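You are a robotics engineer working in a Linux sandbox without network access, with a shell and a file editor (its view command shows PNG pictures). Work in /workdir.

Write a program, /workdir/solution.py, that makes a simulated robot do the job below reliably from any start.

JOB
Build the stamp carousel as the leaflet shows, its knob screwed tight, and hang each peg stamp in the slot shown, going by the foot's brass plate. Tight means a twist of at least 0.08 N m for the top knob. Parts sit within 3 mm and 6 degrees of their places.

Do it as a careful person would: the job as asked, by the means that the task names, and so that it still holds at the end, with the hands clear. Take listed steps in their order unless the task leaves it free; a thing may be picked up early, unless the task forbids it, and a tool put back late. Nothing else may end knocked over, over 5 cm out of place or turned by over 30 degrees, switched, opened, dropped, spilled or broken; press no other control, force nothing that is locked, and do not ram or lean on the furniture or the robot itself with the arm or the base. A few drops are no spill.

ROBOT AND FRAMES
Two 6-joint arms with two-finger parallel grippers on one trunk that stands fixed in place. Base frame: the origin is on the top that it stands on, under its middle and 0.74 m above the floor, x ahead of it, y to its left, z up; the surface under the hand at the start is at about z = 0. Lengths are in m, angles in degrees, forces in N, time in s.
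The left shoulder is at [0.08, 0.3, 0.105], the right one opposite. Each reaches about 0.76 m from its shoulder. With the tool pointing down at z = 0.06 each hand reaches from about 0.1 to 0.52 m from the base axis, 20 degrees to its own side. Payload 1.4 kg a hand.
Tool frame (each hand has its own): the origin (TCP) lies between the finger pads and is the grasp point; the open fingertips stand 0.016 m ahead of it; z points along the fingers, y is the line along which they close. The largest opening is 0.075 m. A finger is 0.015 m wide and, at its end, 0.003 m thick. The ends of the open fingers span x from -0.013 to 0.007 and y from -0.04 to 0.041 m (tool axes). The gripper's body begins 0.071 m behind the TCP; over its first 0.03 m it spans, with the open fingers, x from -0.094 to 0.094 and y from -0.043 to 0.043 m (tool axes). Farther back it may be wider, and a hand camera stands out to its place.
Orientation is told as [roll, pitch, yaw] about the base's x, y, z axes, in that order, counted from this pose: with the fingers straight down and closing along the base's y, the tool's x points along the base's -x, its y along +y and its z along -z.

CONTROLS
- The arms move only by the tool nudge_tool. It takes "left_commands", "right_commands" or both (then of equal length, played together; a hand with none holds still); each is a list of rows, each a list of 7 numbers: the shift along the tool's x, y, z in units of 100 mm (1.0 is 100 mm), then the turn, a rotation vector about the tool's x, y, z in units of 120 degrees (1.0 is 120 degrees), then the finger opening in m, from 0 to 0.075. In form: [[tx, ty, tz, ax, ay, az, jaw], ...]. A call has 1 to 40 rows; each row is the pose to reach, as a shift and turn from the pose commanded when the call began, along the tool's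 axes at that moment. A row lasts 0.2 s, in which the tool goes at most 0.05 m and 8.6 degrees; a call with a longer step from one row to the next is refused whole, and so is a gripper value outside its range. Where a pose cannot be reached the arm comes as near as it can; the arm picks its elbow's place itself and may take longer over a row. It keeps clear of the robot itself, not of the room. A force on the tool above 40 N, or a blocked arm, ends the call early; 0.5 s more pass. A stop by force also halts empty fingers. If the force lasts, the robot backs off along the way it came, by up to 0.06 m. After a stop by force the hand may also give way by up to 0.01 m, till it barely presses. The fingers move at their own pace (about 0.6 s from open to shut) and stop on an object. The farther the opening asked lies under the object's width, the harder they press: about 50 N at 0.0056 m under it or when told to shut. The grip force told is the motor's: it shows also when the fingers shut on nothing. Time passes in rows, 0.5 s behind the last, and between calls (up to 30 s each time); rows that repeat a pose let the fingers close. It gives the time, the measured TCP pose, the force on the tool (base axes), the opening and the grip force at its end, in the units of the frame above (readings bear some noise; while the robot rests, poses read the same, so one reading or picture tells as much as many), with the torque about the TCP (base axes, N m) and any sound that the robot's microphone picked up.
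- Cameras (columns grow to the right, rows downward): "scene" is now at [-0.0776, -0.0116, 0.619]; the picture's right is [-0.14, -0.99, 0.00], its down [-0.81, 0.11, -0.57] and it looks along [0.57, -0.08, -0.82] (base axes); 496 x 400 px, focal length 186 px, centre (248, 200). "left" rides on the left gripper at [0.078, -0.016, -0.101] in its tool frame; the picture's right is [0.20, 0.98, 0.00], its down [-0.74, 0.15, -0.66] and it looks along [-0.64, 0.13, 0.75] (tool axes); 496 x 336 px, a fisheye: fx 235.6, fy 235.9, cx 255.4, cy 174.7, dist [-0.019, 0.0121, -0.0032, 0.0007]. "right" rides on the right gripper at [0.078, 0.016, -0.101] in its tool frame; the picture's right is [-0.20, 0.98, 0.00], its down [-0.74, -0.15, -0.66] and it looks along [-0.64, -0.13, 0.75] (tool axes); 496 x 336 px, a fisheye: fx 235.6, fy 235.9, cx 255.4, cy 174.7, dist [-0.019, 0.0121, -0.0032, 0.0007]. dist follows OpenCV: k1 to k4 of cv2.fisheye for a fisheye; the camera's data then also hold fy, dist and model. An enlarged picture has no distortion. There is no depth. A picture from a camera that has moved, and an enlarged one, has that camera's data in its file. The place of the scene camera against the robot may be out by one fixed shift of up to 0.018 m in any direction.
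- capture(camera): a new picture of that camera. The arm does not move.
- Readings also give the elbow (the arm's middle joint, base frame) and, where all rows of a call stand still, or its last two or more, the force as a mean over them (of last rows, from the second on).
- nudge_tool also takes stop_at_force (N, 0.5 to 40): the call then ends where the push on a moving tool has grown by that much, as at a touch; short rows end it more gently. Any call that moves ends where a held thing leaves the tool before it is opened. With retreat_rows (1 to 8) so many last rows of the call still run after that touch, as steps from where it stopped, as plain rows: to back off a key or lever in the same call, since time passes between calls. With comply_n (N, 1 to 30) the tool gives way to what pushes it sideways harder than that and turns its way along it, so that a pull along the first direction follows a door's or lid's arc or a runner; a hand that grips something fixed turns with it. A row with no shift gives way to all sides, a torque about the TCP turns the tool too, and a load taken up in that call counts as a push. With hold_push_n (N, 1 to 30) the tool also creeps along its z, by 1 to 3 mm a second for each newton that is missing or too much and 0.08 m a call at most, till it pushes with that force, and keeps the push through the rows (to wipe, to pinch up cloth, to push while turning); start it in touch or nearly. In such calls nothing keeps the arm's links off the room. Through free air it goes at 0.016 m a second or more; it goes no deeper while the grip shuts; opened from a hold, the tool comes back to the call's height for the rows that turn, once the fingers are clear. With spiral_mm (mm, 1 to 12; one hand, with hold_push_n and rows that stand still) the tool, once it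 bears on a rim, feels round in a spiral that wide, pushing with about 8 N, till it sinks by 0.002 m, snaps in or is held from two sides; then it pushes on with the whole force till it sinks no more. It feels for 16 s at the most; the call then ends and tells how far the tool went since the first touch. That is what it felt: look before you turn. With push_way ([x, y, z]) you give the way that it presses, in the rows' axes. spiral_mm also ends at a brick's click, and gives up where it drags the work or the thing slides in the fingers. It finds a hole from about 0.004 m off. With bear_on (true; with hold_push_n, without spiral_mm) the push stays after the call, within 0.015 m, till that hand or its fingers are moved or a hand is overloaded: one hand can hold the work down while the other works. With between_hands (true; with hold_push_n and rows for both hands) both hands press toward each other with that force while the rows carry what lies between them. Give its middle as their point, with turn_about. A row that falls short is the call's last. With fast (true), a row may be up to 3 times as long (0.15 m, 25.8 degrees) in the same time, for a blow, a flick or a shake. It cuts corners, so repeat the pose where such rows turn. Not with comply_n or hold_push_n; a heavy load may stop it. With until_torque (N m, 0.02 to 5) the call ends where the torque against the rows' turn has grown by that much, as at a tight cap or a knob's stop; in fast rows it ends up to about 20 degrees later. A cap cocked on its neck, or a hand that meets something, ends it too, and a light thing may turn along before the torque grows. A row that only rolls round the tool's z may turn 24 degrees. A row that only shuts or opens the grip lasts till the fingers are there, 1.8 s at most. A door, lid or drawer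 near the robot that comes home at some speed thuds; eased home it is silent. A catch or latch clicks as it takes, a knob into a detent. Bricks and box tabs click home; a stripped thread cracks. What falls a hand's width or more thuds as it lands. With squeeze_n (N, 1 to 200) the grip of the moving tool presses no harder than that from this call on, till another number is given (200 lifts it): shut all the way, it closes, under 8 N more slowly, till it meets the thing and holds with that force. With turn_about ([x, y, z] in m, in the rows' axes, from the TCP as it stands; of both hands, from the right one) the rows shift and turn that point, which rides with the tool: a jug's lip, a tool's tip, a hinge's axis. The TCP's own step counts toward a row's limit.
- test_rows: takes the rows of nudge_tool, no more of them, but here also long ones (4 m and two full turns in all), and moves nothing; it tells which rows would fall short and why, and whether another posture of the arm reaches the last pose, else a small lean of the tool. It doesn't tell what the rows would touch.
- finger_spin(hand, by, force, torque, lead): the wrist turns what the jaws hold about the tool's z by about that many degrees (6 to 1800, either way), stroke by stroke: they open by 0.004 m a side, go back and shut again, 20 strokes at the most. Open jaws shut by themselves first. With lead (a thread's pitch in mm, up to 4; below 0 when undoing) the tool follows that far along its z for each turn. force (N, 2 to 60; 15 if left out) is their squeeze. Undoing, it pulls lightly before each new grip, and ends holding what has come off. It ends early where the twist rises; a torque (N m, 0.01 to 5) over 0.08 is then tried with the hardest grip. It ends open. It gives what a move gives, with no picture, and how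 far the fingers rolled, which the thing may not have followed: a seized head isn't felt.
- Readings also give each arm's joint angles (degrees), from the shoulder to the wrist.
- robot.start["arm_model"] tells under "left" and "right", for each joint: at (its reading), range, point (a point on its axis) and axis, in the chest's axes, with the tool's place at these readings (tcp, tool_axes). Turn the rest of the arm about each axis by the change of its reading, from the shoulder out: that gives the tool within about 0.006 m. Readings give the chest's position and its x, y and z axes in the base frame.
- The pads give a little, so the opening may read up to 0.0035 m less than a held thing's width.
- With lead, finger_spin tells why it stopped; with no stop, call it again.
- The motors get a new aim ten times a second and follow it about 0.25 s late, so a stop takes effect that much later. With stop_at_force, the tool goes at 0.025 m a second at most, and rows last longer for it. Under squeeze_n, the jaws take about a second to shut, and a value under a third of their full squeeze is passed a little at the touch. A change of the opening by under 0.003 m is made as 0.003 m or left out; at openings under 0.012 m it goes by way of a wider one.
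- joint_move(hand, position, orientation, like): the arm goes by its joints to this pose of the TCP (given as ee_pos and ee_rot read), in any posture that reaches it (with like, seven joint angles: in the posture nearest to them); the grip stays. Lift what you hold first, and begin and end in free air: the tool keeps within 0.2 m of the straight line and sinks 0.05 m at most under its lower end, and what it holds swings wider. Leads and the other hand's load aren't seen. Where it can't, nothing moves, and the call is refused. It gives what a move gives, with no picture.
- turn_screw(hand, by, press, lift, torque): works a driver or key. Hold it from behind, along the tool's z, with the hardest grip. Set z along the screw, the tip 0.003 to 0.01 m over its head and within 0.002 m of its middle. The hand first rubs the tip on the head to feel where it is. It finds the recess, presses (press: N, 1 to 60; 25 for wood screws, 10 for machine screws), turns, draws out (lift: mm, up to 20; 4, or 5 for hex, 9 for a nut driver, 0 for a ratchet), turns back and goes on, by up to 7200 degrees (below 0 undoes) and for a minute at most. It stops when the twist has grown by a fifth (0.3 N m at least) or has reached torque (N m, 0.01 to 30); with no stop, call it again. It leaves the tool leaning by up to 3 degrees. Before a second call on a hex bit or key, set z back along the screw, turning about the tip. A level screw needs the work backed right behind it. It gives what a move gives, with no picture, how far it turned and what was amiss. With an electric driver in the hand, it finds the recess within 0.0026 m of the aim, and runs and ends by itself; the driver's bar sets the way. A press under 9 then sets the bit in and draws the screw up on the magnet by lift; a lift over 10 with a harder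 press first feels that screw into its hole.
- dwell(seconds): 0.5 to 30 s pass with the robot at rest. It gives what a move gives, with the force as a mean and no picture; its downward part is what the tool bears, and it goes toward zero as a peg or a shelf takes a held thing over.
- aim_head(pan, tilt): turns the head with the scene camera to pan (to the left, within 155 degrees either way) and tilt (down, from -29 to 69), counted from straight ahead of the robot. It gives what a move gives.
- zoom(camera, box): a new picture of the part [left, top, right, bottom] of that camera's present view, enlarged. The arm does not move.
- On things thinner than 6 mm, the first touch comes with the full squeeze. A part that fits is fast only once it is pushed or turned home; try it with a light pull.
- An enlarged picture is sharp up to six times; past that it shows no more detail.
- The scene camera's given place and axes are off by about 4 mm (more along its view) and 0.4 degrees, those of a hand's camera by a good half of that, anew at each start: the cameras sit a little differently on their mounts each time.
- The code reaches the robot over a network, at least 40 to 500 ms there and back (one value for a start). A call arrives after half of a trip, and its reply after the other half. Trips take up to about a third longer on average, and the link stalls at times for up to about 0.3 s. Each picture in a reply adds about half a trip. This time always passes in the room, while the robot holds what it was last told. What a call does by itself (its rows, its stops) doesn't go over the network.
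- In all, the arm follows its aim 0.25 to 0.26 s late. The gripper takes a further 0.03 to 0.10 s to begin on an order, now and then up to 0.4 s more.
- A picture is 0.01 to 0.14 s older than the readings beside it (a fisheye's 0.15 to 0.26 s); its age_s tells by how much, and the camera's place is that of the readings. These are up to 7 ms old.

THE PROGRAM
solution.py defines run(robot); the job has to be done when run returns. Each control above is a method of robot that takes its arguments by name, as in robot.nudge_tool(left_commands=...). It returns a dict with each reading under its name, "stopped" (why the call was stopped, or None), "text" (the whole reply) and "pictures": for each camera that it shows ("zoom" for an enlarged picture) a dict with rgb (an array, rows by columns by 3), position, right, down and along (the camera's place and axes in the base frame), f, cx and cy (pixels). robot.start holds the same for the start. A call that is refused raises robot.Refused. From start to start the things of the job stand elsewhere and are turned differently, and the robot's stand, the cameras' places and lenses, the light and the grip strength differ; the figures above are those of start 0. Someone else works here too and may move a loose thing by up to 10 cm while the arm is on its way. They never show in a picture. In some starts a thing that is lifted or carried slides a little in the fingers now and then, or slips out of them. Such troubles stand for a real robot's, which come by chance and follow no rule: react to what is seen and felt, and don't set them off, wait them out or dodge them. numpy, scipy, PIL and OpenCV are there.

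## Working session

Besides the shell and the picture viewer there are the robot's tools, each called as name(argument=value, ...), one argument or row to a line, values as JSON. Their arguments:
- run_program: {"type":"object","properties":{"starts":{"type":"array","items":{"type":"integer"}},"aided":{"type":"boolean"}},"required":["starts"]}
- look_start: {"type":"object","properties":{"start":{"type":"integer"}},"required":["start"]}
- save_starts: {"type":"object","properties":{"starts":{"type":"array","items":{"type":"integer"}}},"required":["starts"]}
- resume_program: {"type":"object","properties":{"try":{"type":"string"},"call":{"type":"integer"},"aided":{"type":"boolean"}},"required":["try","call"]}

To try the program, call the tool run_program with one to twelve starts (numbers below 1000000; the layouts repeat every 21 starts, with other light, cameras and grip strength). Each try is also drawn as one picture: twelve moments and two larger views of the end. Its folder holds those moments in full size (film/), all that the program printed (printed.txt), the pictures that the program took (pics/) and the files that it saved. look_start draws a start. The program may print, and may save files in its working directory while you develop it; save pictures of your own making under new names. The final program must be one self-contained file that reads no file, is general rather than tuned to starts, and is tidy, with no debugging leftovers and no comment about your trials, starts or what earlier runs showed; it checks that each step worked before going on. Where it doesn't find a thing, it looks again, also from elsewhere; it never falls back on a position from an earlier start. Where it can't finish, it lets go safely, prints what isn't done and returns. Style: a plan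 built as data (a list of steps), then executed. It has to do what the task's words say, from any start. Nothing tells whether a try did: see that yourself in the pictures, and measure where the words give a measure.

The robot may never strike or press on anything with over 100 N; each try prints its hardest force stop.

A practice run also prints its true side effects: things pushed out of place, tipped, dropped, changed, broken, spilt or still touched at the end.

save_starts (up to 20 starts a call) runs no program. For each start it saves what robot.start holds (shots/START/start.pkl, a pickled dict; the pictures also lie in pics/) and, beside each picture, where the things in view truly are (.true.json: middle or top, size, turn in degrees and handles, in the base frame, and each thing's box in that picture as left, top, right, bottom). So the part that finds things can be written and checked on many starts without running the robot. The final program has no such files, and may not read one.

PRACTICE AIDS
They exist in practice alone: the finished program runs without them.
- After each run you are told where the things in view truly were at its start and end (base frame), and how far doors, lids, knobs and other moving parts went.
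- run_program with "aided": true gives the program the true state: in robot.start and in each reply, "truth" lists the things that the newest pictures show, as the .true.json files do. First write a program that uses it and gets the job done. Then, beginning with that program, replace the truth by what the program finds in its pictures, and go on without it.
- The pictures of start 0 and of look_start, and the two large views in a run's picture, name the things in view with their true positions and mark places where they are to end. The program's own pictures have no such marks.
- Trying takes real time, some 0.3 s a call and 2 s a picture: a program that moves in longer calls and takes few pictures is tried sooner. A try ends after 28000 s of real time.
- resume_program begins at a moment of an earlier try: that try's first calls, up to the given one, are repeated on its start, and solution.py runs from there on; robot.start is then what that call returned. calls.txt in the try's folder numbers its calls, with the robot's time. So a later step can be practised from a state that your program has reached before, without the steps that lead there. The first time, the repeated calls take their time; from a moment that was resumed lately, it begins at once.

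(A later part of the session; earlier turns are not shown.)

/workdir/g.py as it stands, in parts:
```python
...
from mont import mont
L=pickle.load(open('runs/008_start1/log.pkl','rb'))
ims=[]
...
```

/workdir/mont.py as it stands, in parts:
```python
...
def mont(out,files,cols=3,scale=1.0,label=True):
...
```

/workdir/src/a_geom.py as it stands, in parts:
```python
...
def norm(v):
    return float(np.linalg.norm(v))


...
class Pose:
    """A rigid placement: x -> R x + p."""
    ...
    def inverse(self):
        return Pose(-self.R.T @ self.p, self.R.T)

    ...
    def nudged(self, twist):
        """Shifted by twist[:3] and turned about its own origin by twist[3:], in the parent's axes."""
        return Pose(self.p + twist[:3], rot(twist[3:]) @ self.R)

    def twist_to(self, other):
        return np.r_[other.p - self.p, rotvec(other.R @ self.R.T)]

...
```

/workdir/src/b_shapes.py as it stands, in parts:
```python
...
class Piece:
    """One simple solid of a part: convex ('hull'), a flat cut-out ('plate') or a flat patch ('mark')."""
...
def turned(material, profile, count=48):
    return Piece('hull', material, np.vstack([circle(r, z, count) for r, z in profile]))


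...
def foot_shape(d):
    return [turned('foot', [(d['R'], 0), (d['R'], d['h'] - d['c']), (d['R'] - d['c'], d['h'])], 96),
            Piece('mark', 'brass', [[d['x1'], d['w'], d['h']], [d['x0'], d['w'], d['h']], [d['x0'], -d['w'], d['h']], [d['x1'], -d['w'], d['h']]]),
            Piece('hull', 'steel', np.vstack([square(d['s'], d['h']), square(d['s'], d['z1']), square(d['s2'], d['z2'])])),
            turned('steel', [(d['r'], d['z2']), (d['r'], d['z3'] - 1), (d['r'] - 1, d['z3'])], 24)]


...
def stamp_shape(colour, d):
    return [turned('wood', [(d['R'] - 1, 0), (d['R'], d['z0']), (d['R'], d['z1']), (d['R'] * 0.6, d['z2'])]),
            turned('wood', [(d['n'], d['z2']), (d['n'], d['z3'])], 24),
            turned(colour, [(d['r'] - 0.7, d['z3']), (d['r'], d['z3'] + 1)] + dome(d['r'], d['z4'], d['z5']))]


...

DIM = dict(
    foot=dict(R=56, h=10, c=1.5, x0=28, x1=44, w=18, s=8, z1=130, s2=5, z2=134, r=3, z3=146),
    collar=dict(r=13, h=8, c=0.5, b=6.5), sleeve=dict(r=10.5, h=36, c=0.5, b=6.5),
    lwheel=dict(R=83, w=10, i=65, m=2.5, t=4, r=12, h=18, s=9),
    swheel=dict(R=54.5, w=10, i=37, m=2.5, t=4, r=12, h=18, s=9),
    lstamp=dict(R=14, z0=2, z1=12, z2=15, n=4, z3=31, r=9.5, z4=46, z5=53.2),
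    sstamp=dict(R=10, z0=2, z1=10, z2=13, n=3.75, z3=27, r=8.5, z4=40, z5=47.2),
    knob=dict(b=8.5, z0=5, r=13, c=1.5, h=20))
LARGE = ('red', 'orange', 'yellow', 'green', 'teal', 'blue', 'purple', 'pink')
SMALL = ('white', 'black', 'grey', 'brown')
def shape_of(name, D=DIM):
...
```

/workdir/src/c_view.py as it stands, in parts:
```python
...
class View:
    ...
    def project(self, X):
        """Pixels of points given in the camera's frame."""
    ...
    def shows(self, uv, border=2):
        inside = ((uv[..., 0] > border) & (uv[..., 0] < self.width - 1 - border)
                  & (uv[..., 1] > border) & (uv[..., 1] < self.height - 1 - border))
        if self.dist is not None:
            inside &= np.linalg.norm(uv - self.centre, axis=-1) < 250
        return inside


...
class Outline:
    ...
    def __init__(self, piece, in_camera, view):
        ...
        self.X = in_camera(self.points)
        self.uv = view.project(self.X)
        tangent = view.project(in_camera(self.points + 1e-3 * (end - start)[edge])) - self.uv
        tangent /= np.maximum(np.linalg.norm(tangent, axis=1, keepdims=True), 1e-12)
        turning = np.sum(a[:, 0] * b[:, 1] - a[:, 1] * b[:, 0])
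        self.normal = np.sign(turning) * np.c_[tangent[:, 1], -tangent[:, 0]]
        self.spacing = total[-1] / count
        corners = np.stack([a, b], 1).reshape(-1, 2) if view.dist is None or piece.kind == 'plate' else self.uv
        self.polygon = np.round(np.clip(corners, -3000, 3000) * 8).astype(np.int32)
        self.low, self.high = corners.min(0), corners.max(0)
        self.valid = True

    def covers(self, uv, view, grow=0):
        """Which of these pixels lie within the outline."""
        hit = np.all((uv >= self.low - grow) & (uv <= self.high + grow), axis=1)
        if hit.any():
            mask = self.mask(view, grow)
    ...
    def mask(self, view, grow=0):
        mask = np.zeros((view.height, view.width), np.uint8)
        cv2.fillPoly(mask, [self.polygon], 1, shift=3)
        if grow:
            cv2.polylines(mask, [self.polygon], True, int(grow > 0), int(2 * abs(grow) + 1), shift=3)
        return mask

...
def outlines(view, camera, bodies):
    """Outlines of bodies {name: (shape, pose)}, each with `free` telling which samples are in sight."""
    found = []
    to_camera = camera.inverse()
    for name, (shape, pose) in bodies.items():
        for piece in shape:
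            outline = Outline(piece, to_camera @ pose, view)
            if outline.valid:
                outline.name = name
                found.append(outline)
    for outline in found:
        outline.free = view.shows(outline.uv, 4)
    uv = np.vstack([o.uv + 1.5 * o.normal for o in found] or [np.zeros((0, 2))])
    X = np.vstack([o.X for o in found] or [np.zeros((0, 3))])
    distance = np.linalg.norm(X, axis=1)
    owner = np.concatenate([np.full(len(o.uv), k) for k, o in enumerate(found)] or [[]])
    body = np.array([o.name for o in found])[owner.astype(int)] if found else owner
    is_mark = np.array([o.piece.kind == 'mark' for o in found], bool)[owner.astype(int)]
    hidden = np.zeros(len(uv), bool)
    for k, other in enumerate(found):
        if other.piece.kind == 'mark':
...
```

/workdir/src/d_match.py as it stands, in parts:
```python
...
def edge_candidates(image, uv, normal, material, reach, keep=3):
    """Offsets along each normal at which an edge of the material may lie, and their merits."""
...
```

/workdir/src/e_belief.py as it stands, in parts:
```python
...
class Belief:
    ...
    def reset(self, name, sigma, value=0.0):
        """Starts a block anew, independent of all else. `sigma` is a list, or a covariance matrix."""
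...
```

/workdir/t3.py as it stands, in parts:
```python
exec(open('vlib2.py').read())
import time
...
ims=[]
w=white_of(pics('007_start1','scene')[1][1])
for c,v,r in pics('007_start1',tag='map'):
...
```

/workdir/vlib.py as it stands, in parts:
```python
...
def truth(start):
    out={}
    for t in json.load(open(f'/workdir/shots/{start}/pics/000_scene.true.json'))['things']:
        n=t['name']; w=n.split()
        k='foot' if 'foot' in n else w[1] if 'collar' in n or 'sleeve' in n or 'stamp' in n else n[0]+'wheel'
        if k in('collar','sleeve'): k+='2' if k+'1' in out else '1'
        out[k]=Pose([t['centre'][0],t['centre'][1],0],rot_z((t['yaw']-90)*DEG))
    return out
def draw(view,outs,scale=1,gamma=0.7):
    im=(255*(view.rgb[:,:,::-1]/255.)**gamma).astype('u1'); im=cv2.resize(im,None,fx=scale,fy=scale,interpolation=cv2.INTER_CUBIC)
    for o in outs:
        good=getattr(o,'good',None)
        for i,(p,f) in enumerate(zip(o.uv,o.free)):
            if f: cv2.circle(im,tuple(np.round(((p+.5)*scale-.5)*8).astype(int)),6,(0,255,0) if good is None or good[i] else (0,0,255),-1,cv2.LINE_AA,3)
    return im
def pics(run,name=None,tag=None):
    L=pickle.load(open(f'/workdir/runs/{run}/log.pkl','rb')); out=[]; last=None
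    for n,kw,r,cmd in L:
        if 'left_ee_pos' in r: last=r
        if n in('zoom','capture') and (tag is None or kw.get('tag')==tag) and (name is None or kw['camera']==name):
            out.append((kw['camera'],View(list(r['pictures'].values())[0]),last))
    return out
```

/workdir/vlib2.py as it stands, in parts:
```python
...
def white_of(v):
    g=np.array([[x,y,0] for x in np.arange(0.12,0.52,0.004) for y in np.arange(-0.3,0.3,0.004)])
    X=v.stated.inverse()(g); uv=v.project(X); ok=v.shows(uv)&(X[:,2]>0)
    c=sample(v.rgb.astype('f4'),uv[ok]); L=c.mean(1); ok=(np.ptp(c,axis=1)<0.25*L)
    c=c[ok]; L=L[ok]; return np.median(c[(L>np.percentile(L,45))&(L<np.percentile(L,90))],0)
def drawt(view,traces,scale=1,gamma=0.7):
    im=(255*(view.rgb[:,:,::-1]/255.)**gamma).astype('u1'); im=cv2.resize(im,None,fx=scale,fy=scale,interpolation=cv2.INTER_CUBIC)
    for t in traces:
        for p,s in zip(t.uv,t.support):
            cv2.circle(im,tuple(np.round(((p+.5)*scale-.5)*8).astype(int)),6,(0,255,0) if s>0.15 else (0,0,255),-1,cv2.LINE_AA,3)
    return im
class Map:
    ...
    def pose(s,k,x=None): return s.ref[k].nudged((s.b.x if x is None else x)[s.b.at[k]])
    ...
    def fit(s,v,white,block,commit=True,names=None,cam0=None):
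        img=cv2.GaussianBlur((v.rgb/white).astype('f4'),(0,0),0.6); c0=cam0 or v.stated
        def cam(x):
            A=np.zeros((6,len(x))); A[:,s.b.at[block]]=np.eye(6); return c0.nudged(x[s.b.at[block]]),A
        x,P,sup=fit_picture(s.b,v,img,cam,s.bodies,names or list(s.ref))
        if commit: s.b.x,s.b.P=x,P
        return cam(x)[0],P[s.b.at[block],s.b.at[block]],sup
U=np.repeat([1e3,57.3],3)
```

View /workdir/pics/a.png

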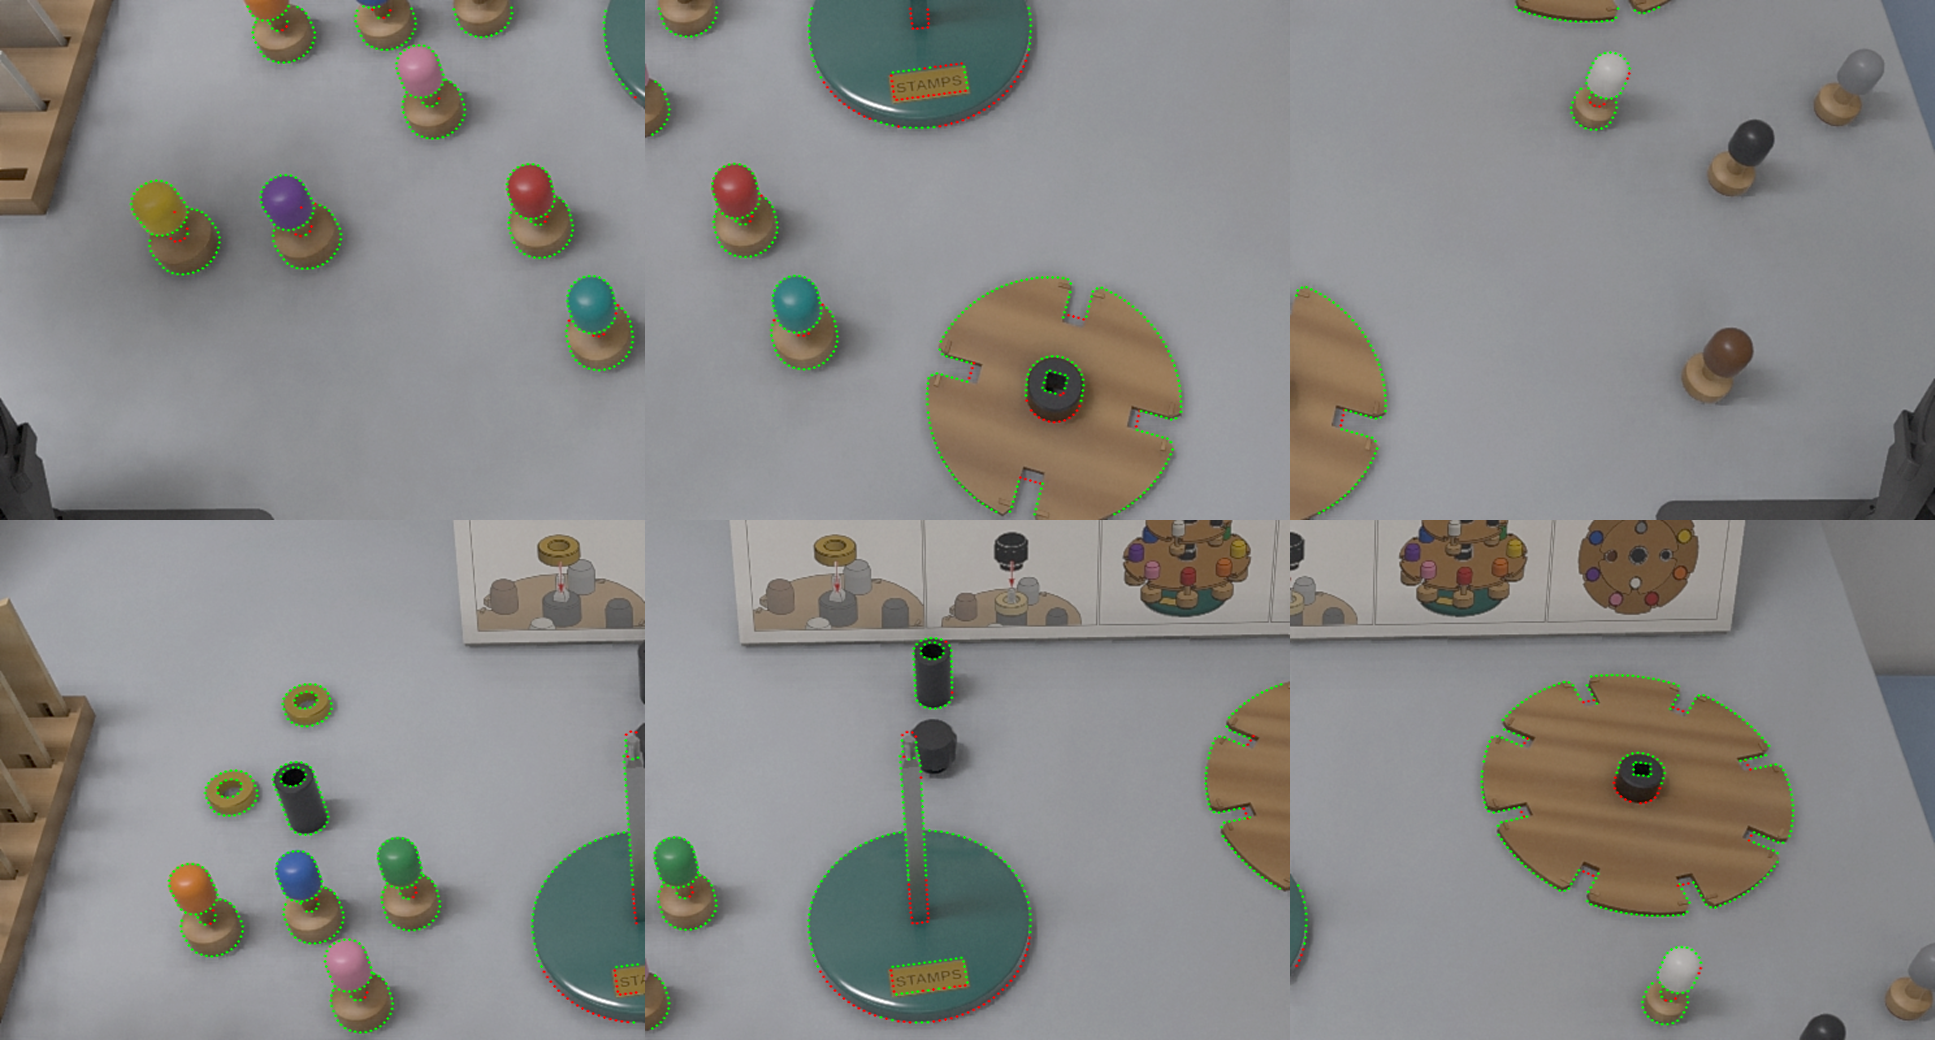

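```bash
cd /workdir && cat > t4.py <<'E'
exec(open('vlib2.py').read())
from scipy.optimize import least_squares
import copy
m=Map(truth(1)); m.b.reset('scene',[.01,.01,.012,.007,.007,.007])
ws=white_of(pics('007_start1','scene')[1][1]); SV=[]
for c,v,r in pics('007_start1',tag='map'): m.fit(v,ws,'scene'); SV.append(v)
def back(v,uv,z):
    cam=v.stated.nudged(m.b.x[m.b.at['scene']]); d=cam.R@np.r_[(np.array(uv)/1.3-v.centre)/v.f,1]; p=cam.p+d*(z-cam.p[2])/d[2]; return Pose([p[0],p[1],0])
T={k:m.pose(k) for k in m.ref}
T.update(black=back(SV[2],(462,142),.037),grey=back(SV[2],(571,70),.037),brown=back(SV[2],(438,352),.037),knob=back(SV[4],(290,222),.014))
pickle.dump({k:(p.p,p.R) for k,p in T.items()},open('T1.pkl','wb'))
W={'scene':ws,'left':white_of(pics('007_start1','left')[0][1]),'right':white_of(pics('007_start1','right')[0][1])}
print(W)
A=[x for x in pics('006_start1') if x[0]=='right']; B=[x for x in pics('008_start1') if x[0]=='left'][-3:]
S=[('scene',v,None) for c,v,r in pics('003_start1')] if 0 else []
jobs={'foot':('foot',[A[0],A[1],A[2]],['h','c','x0','x1','w','s','z1','s2','z2','r']),
 'knob':('knob',[A[3]],['b','z0','r','c','h']),'sleeve':('sleeve2',[A[4]],['r','b']),
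 'lwheel':('lwheel',[A[5],A[6],A[8]],['w','i','m','t','r','s']),'swheel':('swheel',[B[1]],['w','i','m','r','s']),
 'sstamp':('white',[A[7]],['R','z1','z2','n','z3','r','z4']),'lstamp':('teal',[B[0]],['R','z1','z2','n','z3','r','z4']),'collar':('collar1',[B[2]],['h','b'])}
ims=[]
for kind,(name,views,keys) in jobs.items():
    cams=[]
    for c,v,r in views:
        mm=Map(T,3e-4); mm.b.reset('c',[.003,.003,.003,.03,.03,.03]); cam,P,sup=mm.fit(v,W[c],'c'); cams.append(cam.nudged(np.r_[T[name].p-mm.pose(name).p,0,0,0]))
    c0=list(cams); D=copy.deepcopy(DIM); d0=np.array([D[kind][k] for k in keys],float)
    def outs(D,v,cam): return outlines(v,cam,{name:(shape_of(name,D),T[name])})
    for it,reach in enumerate((16,12,8,5,4,3)):
        tg=[]
        for (c,v,r),cam in zip(views,cams):
            img=cv2.GaussianBlur((v.rgb/W[c]).astype('f4'),(0,0),1.0); t=[]
            for o in outs(D,v,cam):
                off,mer=edge_candidates(img,o.uv,o.normal,o.piece.material,reach); k=(mer*np.exp(-.5*(off/reach*1.5)**2)).argmax(1); ar=np.arange(len(k))
                ok=o.free&(mer[ar,k]>0.06); t.append((o.uv+off[ar,k][:,None]*o.normal)[ok])
            tg.append(t)
        def res(x):
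            DD=copy.deepcopy(D)
            for k,y in zip(keys,x): DD[kind][k]+=y
            out=[(x[:len(keys)]+[D[kind][k] for k in keys]-d0)*0.3]
            for j,((c,v,r),cam) in enumerate(zip(views,cams)):
                cc=cam.nudged(x[len(keys)+6*j:][:6]/U); out.append(c0[j].twist_to(cc)*U*[.2,.2,.2,.5,.5,.5])
                for o,t in zip(outs(DD,v,cc),tg[j]):
                    k=np.linalg.norm(t[:,None]-o.uv,axis=-1).argmin(1); out.append(((t-o.uv[k])*o.normal[k]).sum(1))
            return np.concatenate(out)
        n=len(keys)+6*len(views)
        def jac(x): return np.array([(res(x+0.05*e)-res(x-0.05*e))/0.1 for e in np.eye(n)]).T
        s=least_squares(res,np.zeros(n),jac,loss='cauchy',f_scale=reach/4,max_nfev=8)
        for k,y in zip(keys,s.x): D[kind][k]+=y
        cams=[cam.nudged(s.x[len(keys)+6*j:][:6]/U) for j,cam in enumerate(cams)]
    print(kind,{k:round(float(v),2) for k,v in D[kind].items()},'%.2f'%np.median(abs(s.fun)))
    ims+=[draw(v,outs(D,v,cam),gamma=0.55) for (c,v,r),cam in zip(views,cams)]
mont('pics/a.png',ims,4)
E
python3 t4.py
```

```text
{'scene': array([118.5 , 119.66, 124.03], dtype=float32), 'left': array([129.2 , 125.5 , 129.76], dtype=float32), 'right': array([117.81, 121.63, 128.91], dtype=float32)}
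foot {'R': 56.0, 'h': 2.42, 'c': 2.37, 'x0': 29.95, 'x1': 46.33, 'w': 19.33, 's': 8.11, 'z1': 131.42, 's2': 5.01, 'z2': 135.15, 'r': 2.88, 'z3': 146.0} 0.21
knob {'b': 8.52, 'z0': 6.0, 'r': 13.13, 'c': 2.56, 'h': 23.35} 0.21
sleeve {'r': 10.25, 'h': 36.0, 'c': 0.5, 'b': 6.61} 0.20
lwheel {'R': 83.0, 'w': 9.72, 'i': 61.29, 'm': 3.21, 't': 4.25, 'r': 11.64, 'h': 18.0, 's': 8.67} 0.14
swheel {'R': 54.5, 'w': 9.57, 'i': 36.81, 'm': 3.17, 't': 4.0, 'r': 11.5, 'h': 18.0, 's': 8.58} 0.15
sstamp {'R': 10.26, 'z0': 2.0, 'z1': 8.75, 'z2': 10.49, 'n': 4.09, 'z3': 27.01, 'r': 8.87, 'z4': 40.73, 'z5': 47.2} 0.20
lstamp {'R': 14.11, 'z0': 2.0, 'z1': 12.97, 'z2': 14.71, 'n': 4.07, 'z3': 32.68, 'r': 10.17, 'z4': 45.78, 'z5': 53.2} 0.20
collar {'r': 13.0, 'h': 8.2, 'c': 0.5, 'b': 6.82} 0.17
```

View /workdir/pics/a.png

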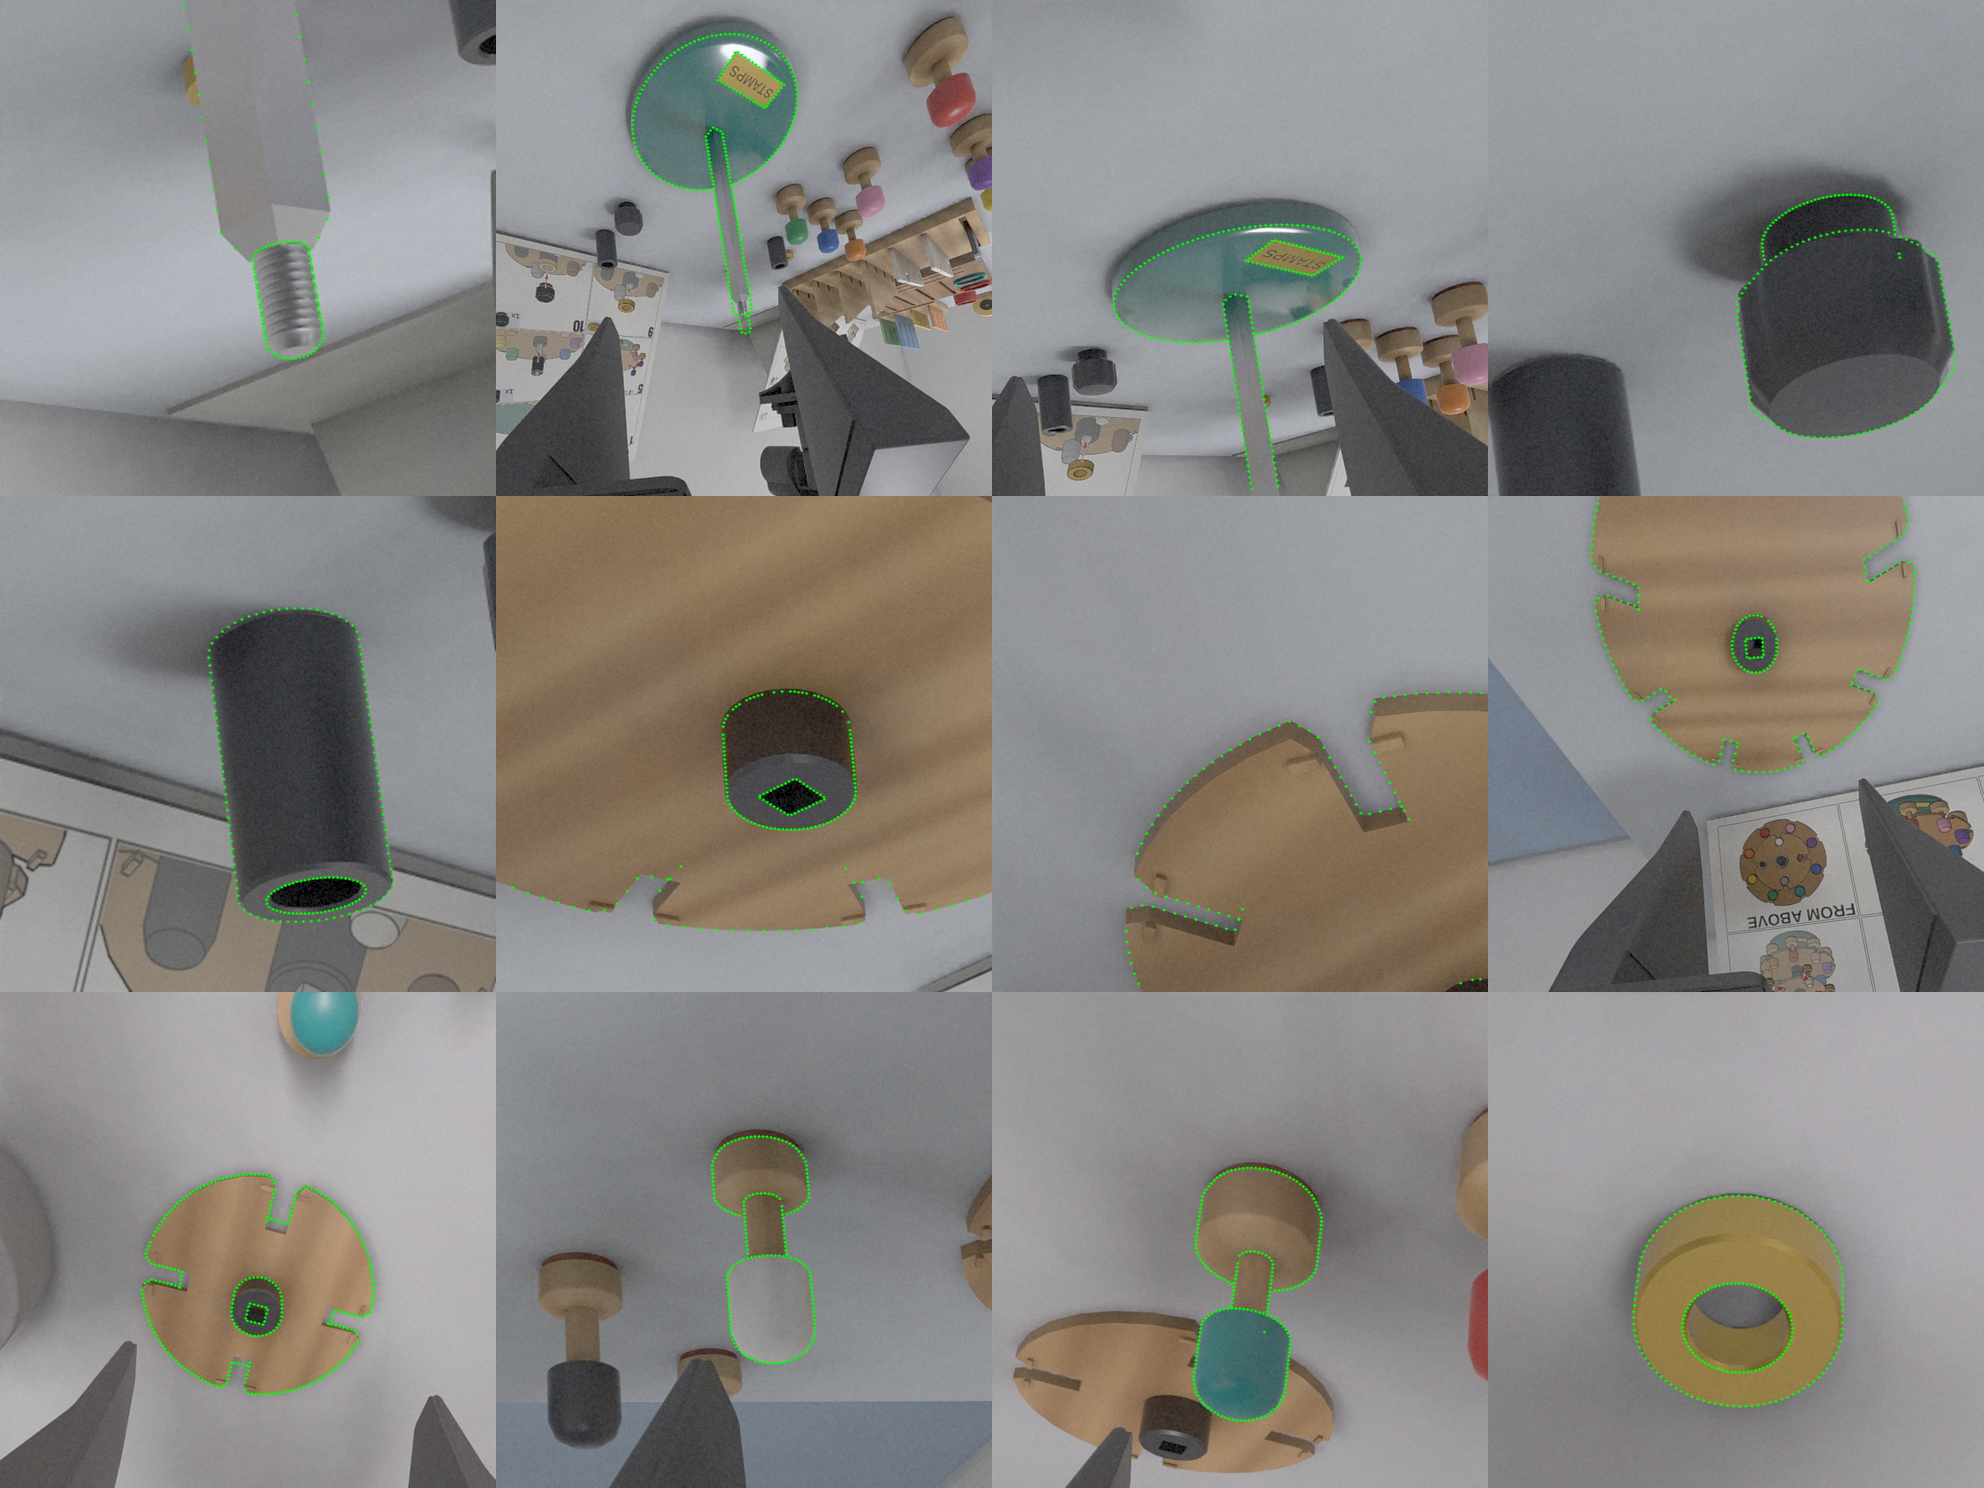

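```bash
cd /workdir && python3 - <<'E'
s=open('src/b_shapes.py').read()
s=s.replace("""[turned('foot', [(d['R'], 0), (d['R'], d['h'] - d['c']), (d['R'] - d['c'], d['h'])], 96),""","""[turned('foot', [(d['R'], d['h'] - d['c']), (d['R'] - d['c2'], d['h'])], 96),""")
s=s.replace("[(d['R'] - 1, 0), (d['R'], d['z0']),","[(d['R'], d['z0']),")
a=s.index('DIM = dict('); b=s.index("LARGE =")
s=s[:a]+"""DIM = dict(
    foot=dict(R=56, h=10, c=2.4, c2=2.4, x0=29, x1=45, w=19, s=8, z1=131.4, s2=5, z2=135, r=2.85, z3=146),
    collar=dict(r=13, h=8, c=0.6, b=6.7), sleeve=dict(r=10.4, h=36, c=0.5, b=6.7),
    lwheel=dict(R=83, w=9.6, i=65, m=3.2, t=4, r=11.5, h=18, s=8.6),
    swheel=dict(R=54.5, w=9.6, i=35, m=3.2, t=4, r=11.5, h=18, s=8.6),
    lstamp=dict(R=13.75, z0=2, z1=14, z2=16, n=4, z3=33.5, r=10, z4=46, z5=53.2),
    sstamp=dict(R=10, z0=2, z1=10.4, z2=12, n=4, z3=28, r=8.5, z4=41, z5=47.2),
    knob=dict(b=8.5, z0=6, r=13.1, c=2.5, h=23.3))
"""+s[b:]
open('src/b_shapes.py','w').write(s)
s=open('src/c_view.py').read()
s=s.replace("""        self.low, self.high = corners.min(0), corners.max(0)
""","""        self.low, self.high = corners.min(0), corners.max(0)
        self.free = view.shows(self.uv, 4)
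        if piece.kind == 'plate':
            self.faces = [np.round(np.clip(view.project(in_camera(piece.points - share * piece.thickness * UP)), -3000, 3000) * 8).astype(np.int32)
                          for share in (0, 0.5, 1)]
            self.free &= ~self.covers(self.uv + 2.5 * self.normal, view)
""")
s=s.replace("""        self.polygon = np.round(np.clip(corners, -3000, 3000) * 8).astype(np.int32)
""","""        self.faces = [np.round(np.clip(corners, -3000, 3000) * 8).astype(np.int32)]
""")
s=s.replace("""        cv2.fillPoly(mask, [self.polygon], 1, shift=3)
        if grow:
            cv2.polylines(mask, [self.polygon], True, int(grow > 0), int(2 * abs(grow) + 1), shift=3)
""","""        for face in self.faces:
            cv2.fillPoly(mask, [face], 1, shift=3)
        if grow:
            cv2.polylines(mask, self.faces, True, int(grow > 0), int(2 * abs(grow) + 1), shift=3)
""")
s=s.replace("""    for outline in found:
        outline.free = view.shows(outline.uv, 4)
""","")
open('src/c_view.py','w').write(s)
s=open('t4.py').read()
s=s.replace("['h','c','x0','x1','w','s','z1','s2','z2','r']","['c','c2','x0','x1','w','z1','z2','r']").replace("['R','z1','z2','n','z3','r','z4']","['z0','z1','z2','n','z3','r','z4']").replace("[A[0],A[1],A[2]]","[A[1],A[2],A[0]]")
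s=s.replace("mont('pics/a.png',ims,4)","mont('pics/a.png',[ims[i] for i in (0,1,6,8)],4)")
open('t4.py','w').write(s)
E
python3 t4.py
```

```text
{'scene': array([118.5 , 119.66, 124.03], dtype=float32), 'left': array([129.2 , 125.5 , 129.76], dtype=float32), 'right': array([117.81, 121.63, 128.91], dtype=float32)}
foot {'R': 56.0, 'h': 10.0, 'c': 2.02, 'c2': 3.26, 'x0': 29.8, 'x1': 46.19, 'w': 19.32, 's': 8.0, 'z1': 131.76, 's2': 5.0, 'z2': 135.23, 'r': 2.86, 'z3': 146.0} 0.20
knob {'b': 8.53, 'z0': 5.94, 'r': 13.13, 'c': 2.71, 'h': 23.44} 0.16
sleeve {'r': 10.24, 'h': 36.0, 'c': 0.5, 'b': 6.62} 0.18
lwheel {'R': 83.0, 'w': 9.66, 'i': 61.36, 'm': 3.22, 't': 4.22, 'r': 11.66, 'h': 18.0, 's': 8.64} 0.13
swheel {'R': 54.5, 'w': 9.55, 'i': 32.88, 'm': 3.16, 't': 4.0, 'r': 11.52, 'h': 18.0, 's': 8.6} 0.15
sstamp {'R': 10.0, 'z0': 1.67, 'z1': 9.27, 'z2': 11.22, 'n': 4.0, 'z3': 27.66, 'r': 8.64, 'z4': 40.96, 'z5': 47.2} 0.11
lstamp {'R': 13.75, 'z0': 2.02, 'z1': 13.57, 'z2': 15.52, 'n': 3.97, 'z3': 33.32, 'r': 9.92, 'z4': 45.94, 'z5': 53.2} 0.13
collar {'r': 13.0, 'h': 8.24, 'c': 0.6, 'b': 6.8} 0.17
```

View /workdir/pics/a.png

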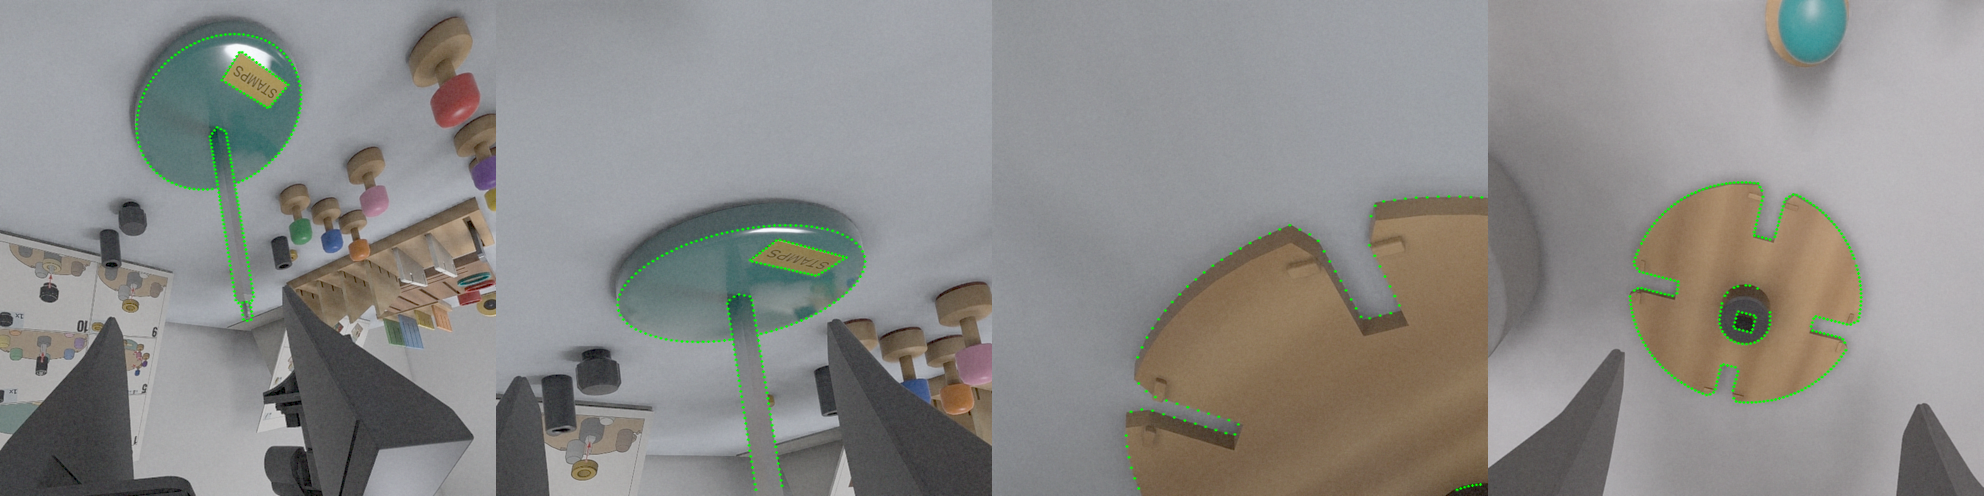

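```bash
cd /workdir && python3 - <<'E'
s=open('src/b_shapes.py').read()
a=s.index('DIM = dict('); b=s.index("LARGE =")
s=s[:a]+"""DIM = dict(
    foot=dict(R=56, h=10, c=2.0, c2=3.0, x0=29.8, x1=46.2, w=19.3, s=8, z1=131.7, s2=5, z2=135.2, r=2.86, z3=146),
    collar=dict(r=13, h=8, c=0.6, b=6.7), sleeve=dict(r=10.3, h=36, c=0.5, b=6.65),
    lwheel=dict(R=83, w=9.6, i=61.3, m=3.2, t=4, r=11.55, h=18, s=8.6),
    swheel=dict(R=54.5, w=9.6, i=32.9, m=3.2, t=4, r=11.55, h=18, s=8.6),
    lstamp=dict(R=13.75, z0=2, z1=13.6, z2=15.5, n=4, z3=33.3, r=9.95, z4=46, z5=53.2),
    sstamp=dict(R=10, z0=1.8, z1=9.3, z2=11.2, n=4, z3=27.7, r=8.6, z4=41, z5=47.2),
    knob=dict(b=8.5, z0=6, r=13.1, c=2.6, h=23.4))
"""+s[b:]
s+='''FINGER_SECTIONS = ((16, -6, 3), (-5, -26, 7), (-22, -42, 12.5), (-38, -58, 20), (-54, -94, 31), (-70, -94, 31))


def finger_shape(side):
    rings = [[[x, side * y, z] for x in (back, 7) for y in (0, thick)] for z, back, thick in FINGER_SECTIONS]
    return [Piece('hull', 'robot', a + b) for a, b in zip(rings, rings[1:])]


'''
open('src/b_shapes.py','w').write(s)
E
cat > t5.py <<'E'
exec(open('vlib2.py').read())
import kin,time
def eul2R(e): return Rotation.from_euler('xyz',e,degrees=True).as_matrix()@kin.DOWN
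def hand(r,h): return Pose(r[h+'_ee_pos'],eul2R(r[h+'_ee_rot']))
FS={s:finger_shape(s) for s in (1,-1)}
out={}
for st in (1,2):
    run=f'007_start{st}'
    T=truth(st) if st==2 else {k:Pose(*p) for k,p in pickle.load(open('T1.pkl','rb')).items()}
    if st==2: del T['blue']
    m=Map(T); m.b.reset('scene',[.01,.01,.012,.007,.007,.007])
    ws=white_of(pics(run,'scene')[1][1])
    for c,v,r in pics(run,tag='map'): m.fit(v,ws,'scene')
    ims=[]
    for h in ('left','right'):
        w=white_of(pics(run,h)[0][1]); rows=[]
        for i,(c,v,r) in enumerate(pics(run,h,tag='cal')):
            m.b.reset('c',[.004,.004,.004,.035,.035,.035])
            H=hand(r,h); mount=v.stated.inverse()@H
            base=m.bodies
            def bodies(x):
                o=Map.bodies(m,x); cam=v.stated.nudged(x[m.b.at['c']])
                for s in FS: o[f'f{s}']=(FS[s],cam@mount@Pose([0,s*r[h+'_grip_width']/2,0]),None)
                return o
            m.bodies=bodies
            cam,P,sup=m.fit(v,w,'c',commit=False,names=list(T))
            n=sum(s[1] for s in sup.values()); q=sum(s[0]*s[1] for s in sup.values())/max(n,1)
            if q>0.7 and n>120: m.fit(v,w,'c',names=[k for k in sup if sup[k][0]>0.6])
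            del m.bodies
            rows.append(dict(stated=(v.stated.p,v.stated.R),cam=(cam.p,cam.R),P=P,n=n,q=q,r={k:x for k,x in r.items() if k!='pictures'}))
            if st==1 and i<26 and h=='left':
                e=(v.stated@mount).twist_to(cam@mount)
                print(h[0],i,'%3d %.2f'%(n,q),np.round(np.array(r[h+'_joint angles'])[[0,1,3,4,5,6]]),H.p*1e3,e[:3]*1e3,H.R.T@e[3:]*57.3,np.sqrt(np.diag(P))[[0,3]]*U[[0,3]])
                if i<6: ims.append(drawt(v,m.b.traces,1.3))
        out[st,h]=rows
    if st==1: mont('pics/a.png',ims,3)
pickle.dump(out,open('cal.pkl','wb'))
E
time python3 t5.py
```

```text
l 0 189 0.94 [ 15.  -2. 111.  61. 105.  54.] [331.5 235.5 100.1] [-2.78 -3.35 -0.38] [-0.23  0.32  3.33] [0.46 0.17]
l 1 349 0.89 [ 21. -12. 122.  48.  86. -11.] [309.2 199.  100. ] [-0.78  0.94 -1.63] [0.11 0.32 3.26] [0.43 0.04]
l 2 330 0.92 [ 34. -32. 114.  71.  77. -24.] [207.1 178.3 189.3] [-0.78  1.18 -2.75] [0.   0.39 3.34] [0.53 0.05]
l 3  25 1.00 [ 11.  20.  67.  73. 101.  26.] [454.2 238.7 188.9] [-1.9  -4.41 -0.2 ] [-0.52  1.    3.55] [3.07 0.56]
l 4 151 0.91 [ 24.  -7. 100.  56.  99.  14.] [361.2 181.4 189.8] [-2.28  0.47 -2.38] [0.01 0.5  3.46] [0.67 0.08]
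l 5 150 0.93 [24. -7. 99. 56. 98. 14.] [363.9 182.3 189.7] [-2.67 -0.49 -2.57] [0.14 0.48 3.64] [0.66 0.08]
l 6 146 0.94 [24. -6. 99. 56. 98. 14.] [367.1 182.  190.4] [-2.88 -0.58 -2.27] [0.09 0.45 3.6 ] [0.66 0.08]
l 7 147 0.94 [24. -7. 99. 56. 98. 14.] [365.5 181.9 191.4] [-2.27  0.24 -2.58] [0.11 0.5  3.5 ] [0.66 0.08]
l 8 150 0.93 [ 24.  -7. 100.  56.  98.  14.] [361.9 182.7 190.1] [-2.09  0.89 -2.24] [0.05 0.59 3.42] [0.67 0.08]
l 9 150 0.91 [ 24.  -8. 100.  56.  98.  14.] [359.6 182.8 191.3] [-2.07  0.95 -2.01] [-0.02  0.64  3.36] [0.67 0.08]
l 10 150 0.93 [ 24.  -7. 100.  56.  98.  14.] [361.5 181.7 191.4] [-2.32  0.7  -2.33] [0.02 0.51 3.41] [0.66 0.08]
l 11 148 0.92 [ 23.  -7. 100.  56.  98.  13.] [362.4 185.5 190.5] [-2.44 -0.42 -2.02] [0.15 0.61 3.62] [0.66 0.08]
l 12 151 0.91 [ 22.  -8. 100.  56.  98.  13.] [362.  189.1 190.2] [-2.77 -0.3  -2.36] [0.14 0.53 3.58] [0.66 0.08]
l 13 147 0.92 [ 23.  -8. 100.  56.  98.  13.] [362.6 186.9 190.8] [-2.08  1.24 -1.96] [0.02 0.58 3.33] [0.67 0.08]
l 14 149 0.92 [ 24.  -7. 100.  56.  98.  13.] [361.9 182.9 189.9] [-1.91  1.02 -1.81] [0.02 0.64 3.38] [0.66 0.08]
l 15 151 0.92 [ 24.  -7. 100.  56.  99.  14.] [362.3 179.7 189.1] [-2.4   0.84 -1.78] [0.02 0.61 3.43] [0.65 0.08]
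l 16 152 0.93 [ 24.  -7. 100.  56.  98.  14.] [362.  183.1 188.4] [-2.44 -0.6  -1.85] [0.11 0.67 3.62] [0.65 0.08]
l 17 148 0.94 [24. -7. 99. 56. 98. 14.] [362.6 183.  191.7] [-2.49 -0.59 -2.31] [0.12 0.5  3.6 ] [0.65 0.08]
l 18 145 0.95 [24. -7. 98. 57. 98. 14.] [363.4 183.  195.3] [-2.17 -0.45 -1.37] [0.1  0.7  3.58] [0.67 0.08]
l 19 147 0.92 [24. -7. 99. 57. 98. 14.] [362.8 183.3 193.9] [-2.8  -0.28 -1.89] [0.12 0.55 3.57] [0.67 0.08]
l 20 149 0.93 [ 23.  -7. 100.  56.  98.  14.] [362.9 184.6 189.9] [-2.53 -0.61 -2.03] [0.14 0.63 3.61] [0.65 0.08]
l 21 149 0.94 [ 24.  -7. 100.  55.  98.  14.] [361.9 183.9 186.8] [-2.39  0.54 -1.89] [0.01 0.6  3.44] [0.65 0.08]
l 22 146 0.93 [ 24.  -7. 100.  56.  98.  14.] [363.  183.6 190.9] [-2.12  0.55 -1.9 ] [0.04 0.64 3.47] [0.65 0.08]
l 23 267 0.87 [ 45. -12. 100.  78.  68. -56.] [209.9 107.8 190.8] [ 2.21  1.64 -1.91] [0.08 0.42 2.88] [0.51 0.07]
l 24 223 0.85 [ 21.  12.  89.  52.  74. -29.] [423.8 128.8 139.9] [ 0.65  1.16 -2.76] [0.5  0.36 3.37] [0.52 0.06]
l 25 225 0.87 [ 30.   2.  88.  68.  68. -44.] [334.2 104.2 189.7] [ 2.21  2.66 -1.76] [0.33 0.42 2.95] [0.62 0.08]
real	1m36.188s
user	3m5.286s
sys	0m0.608s
```

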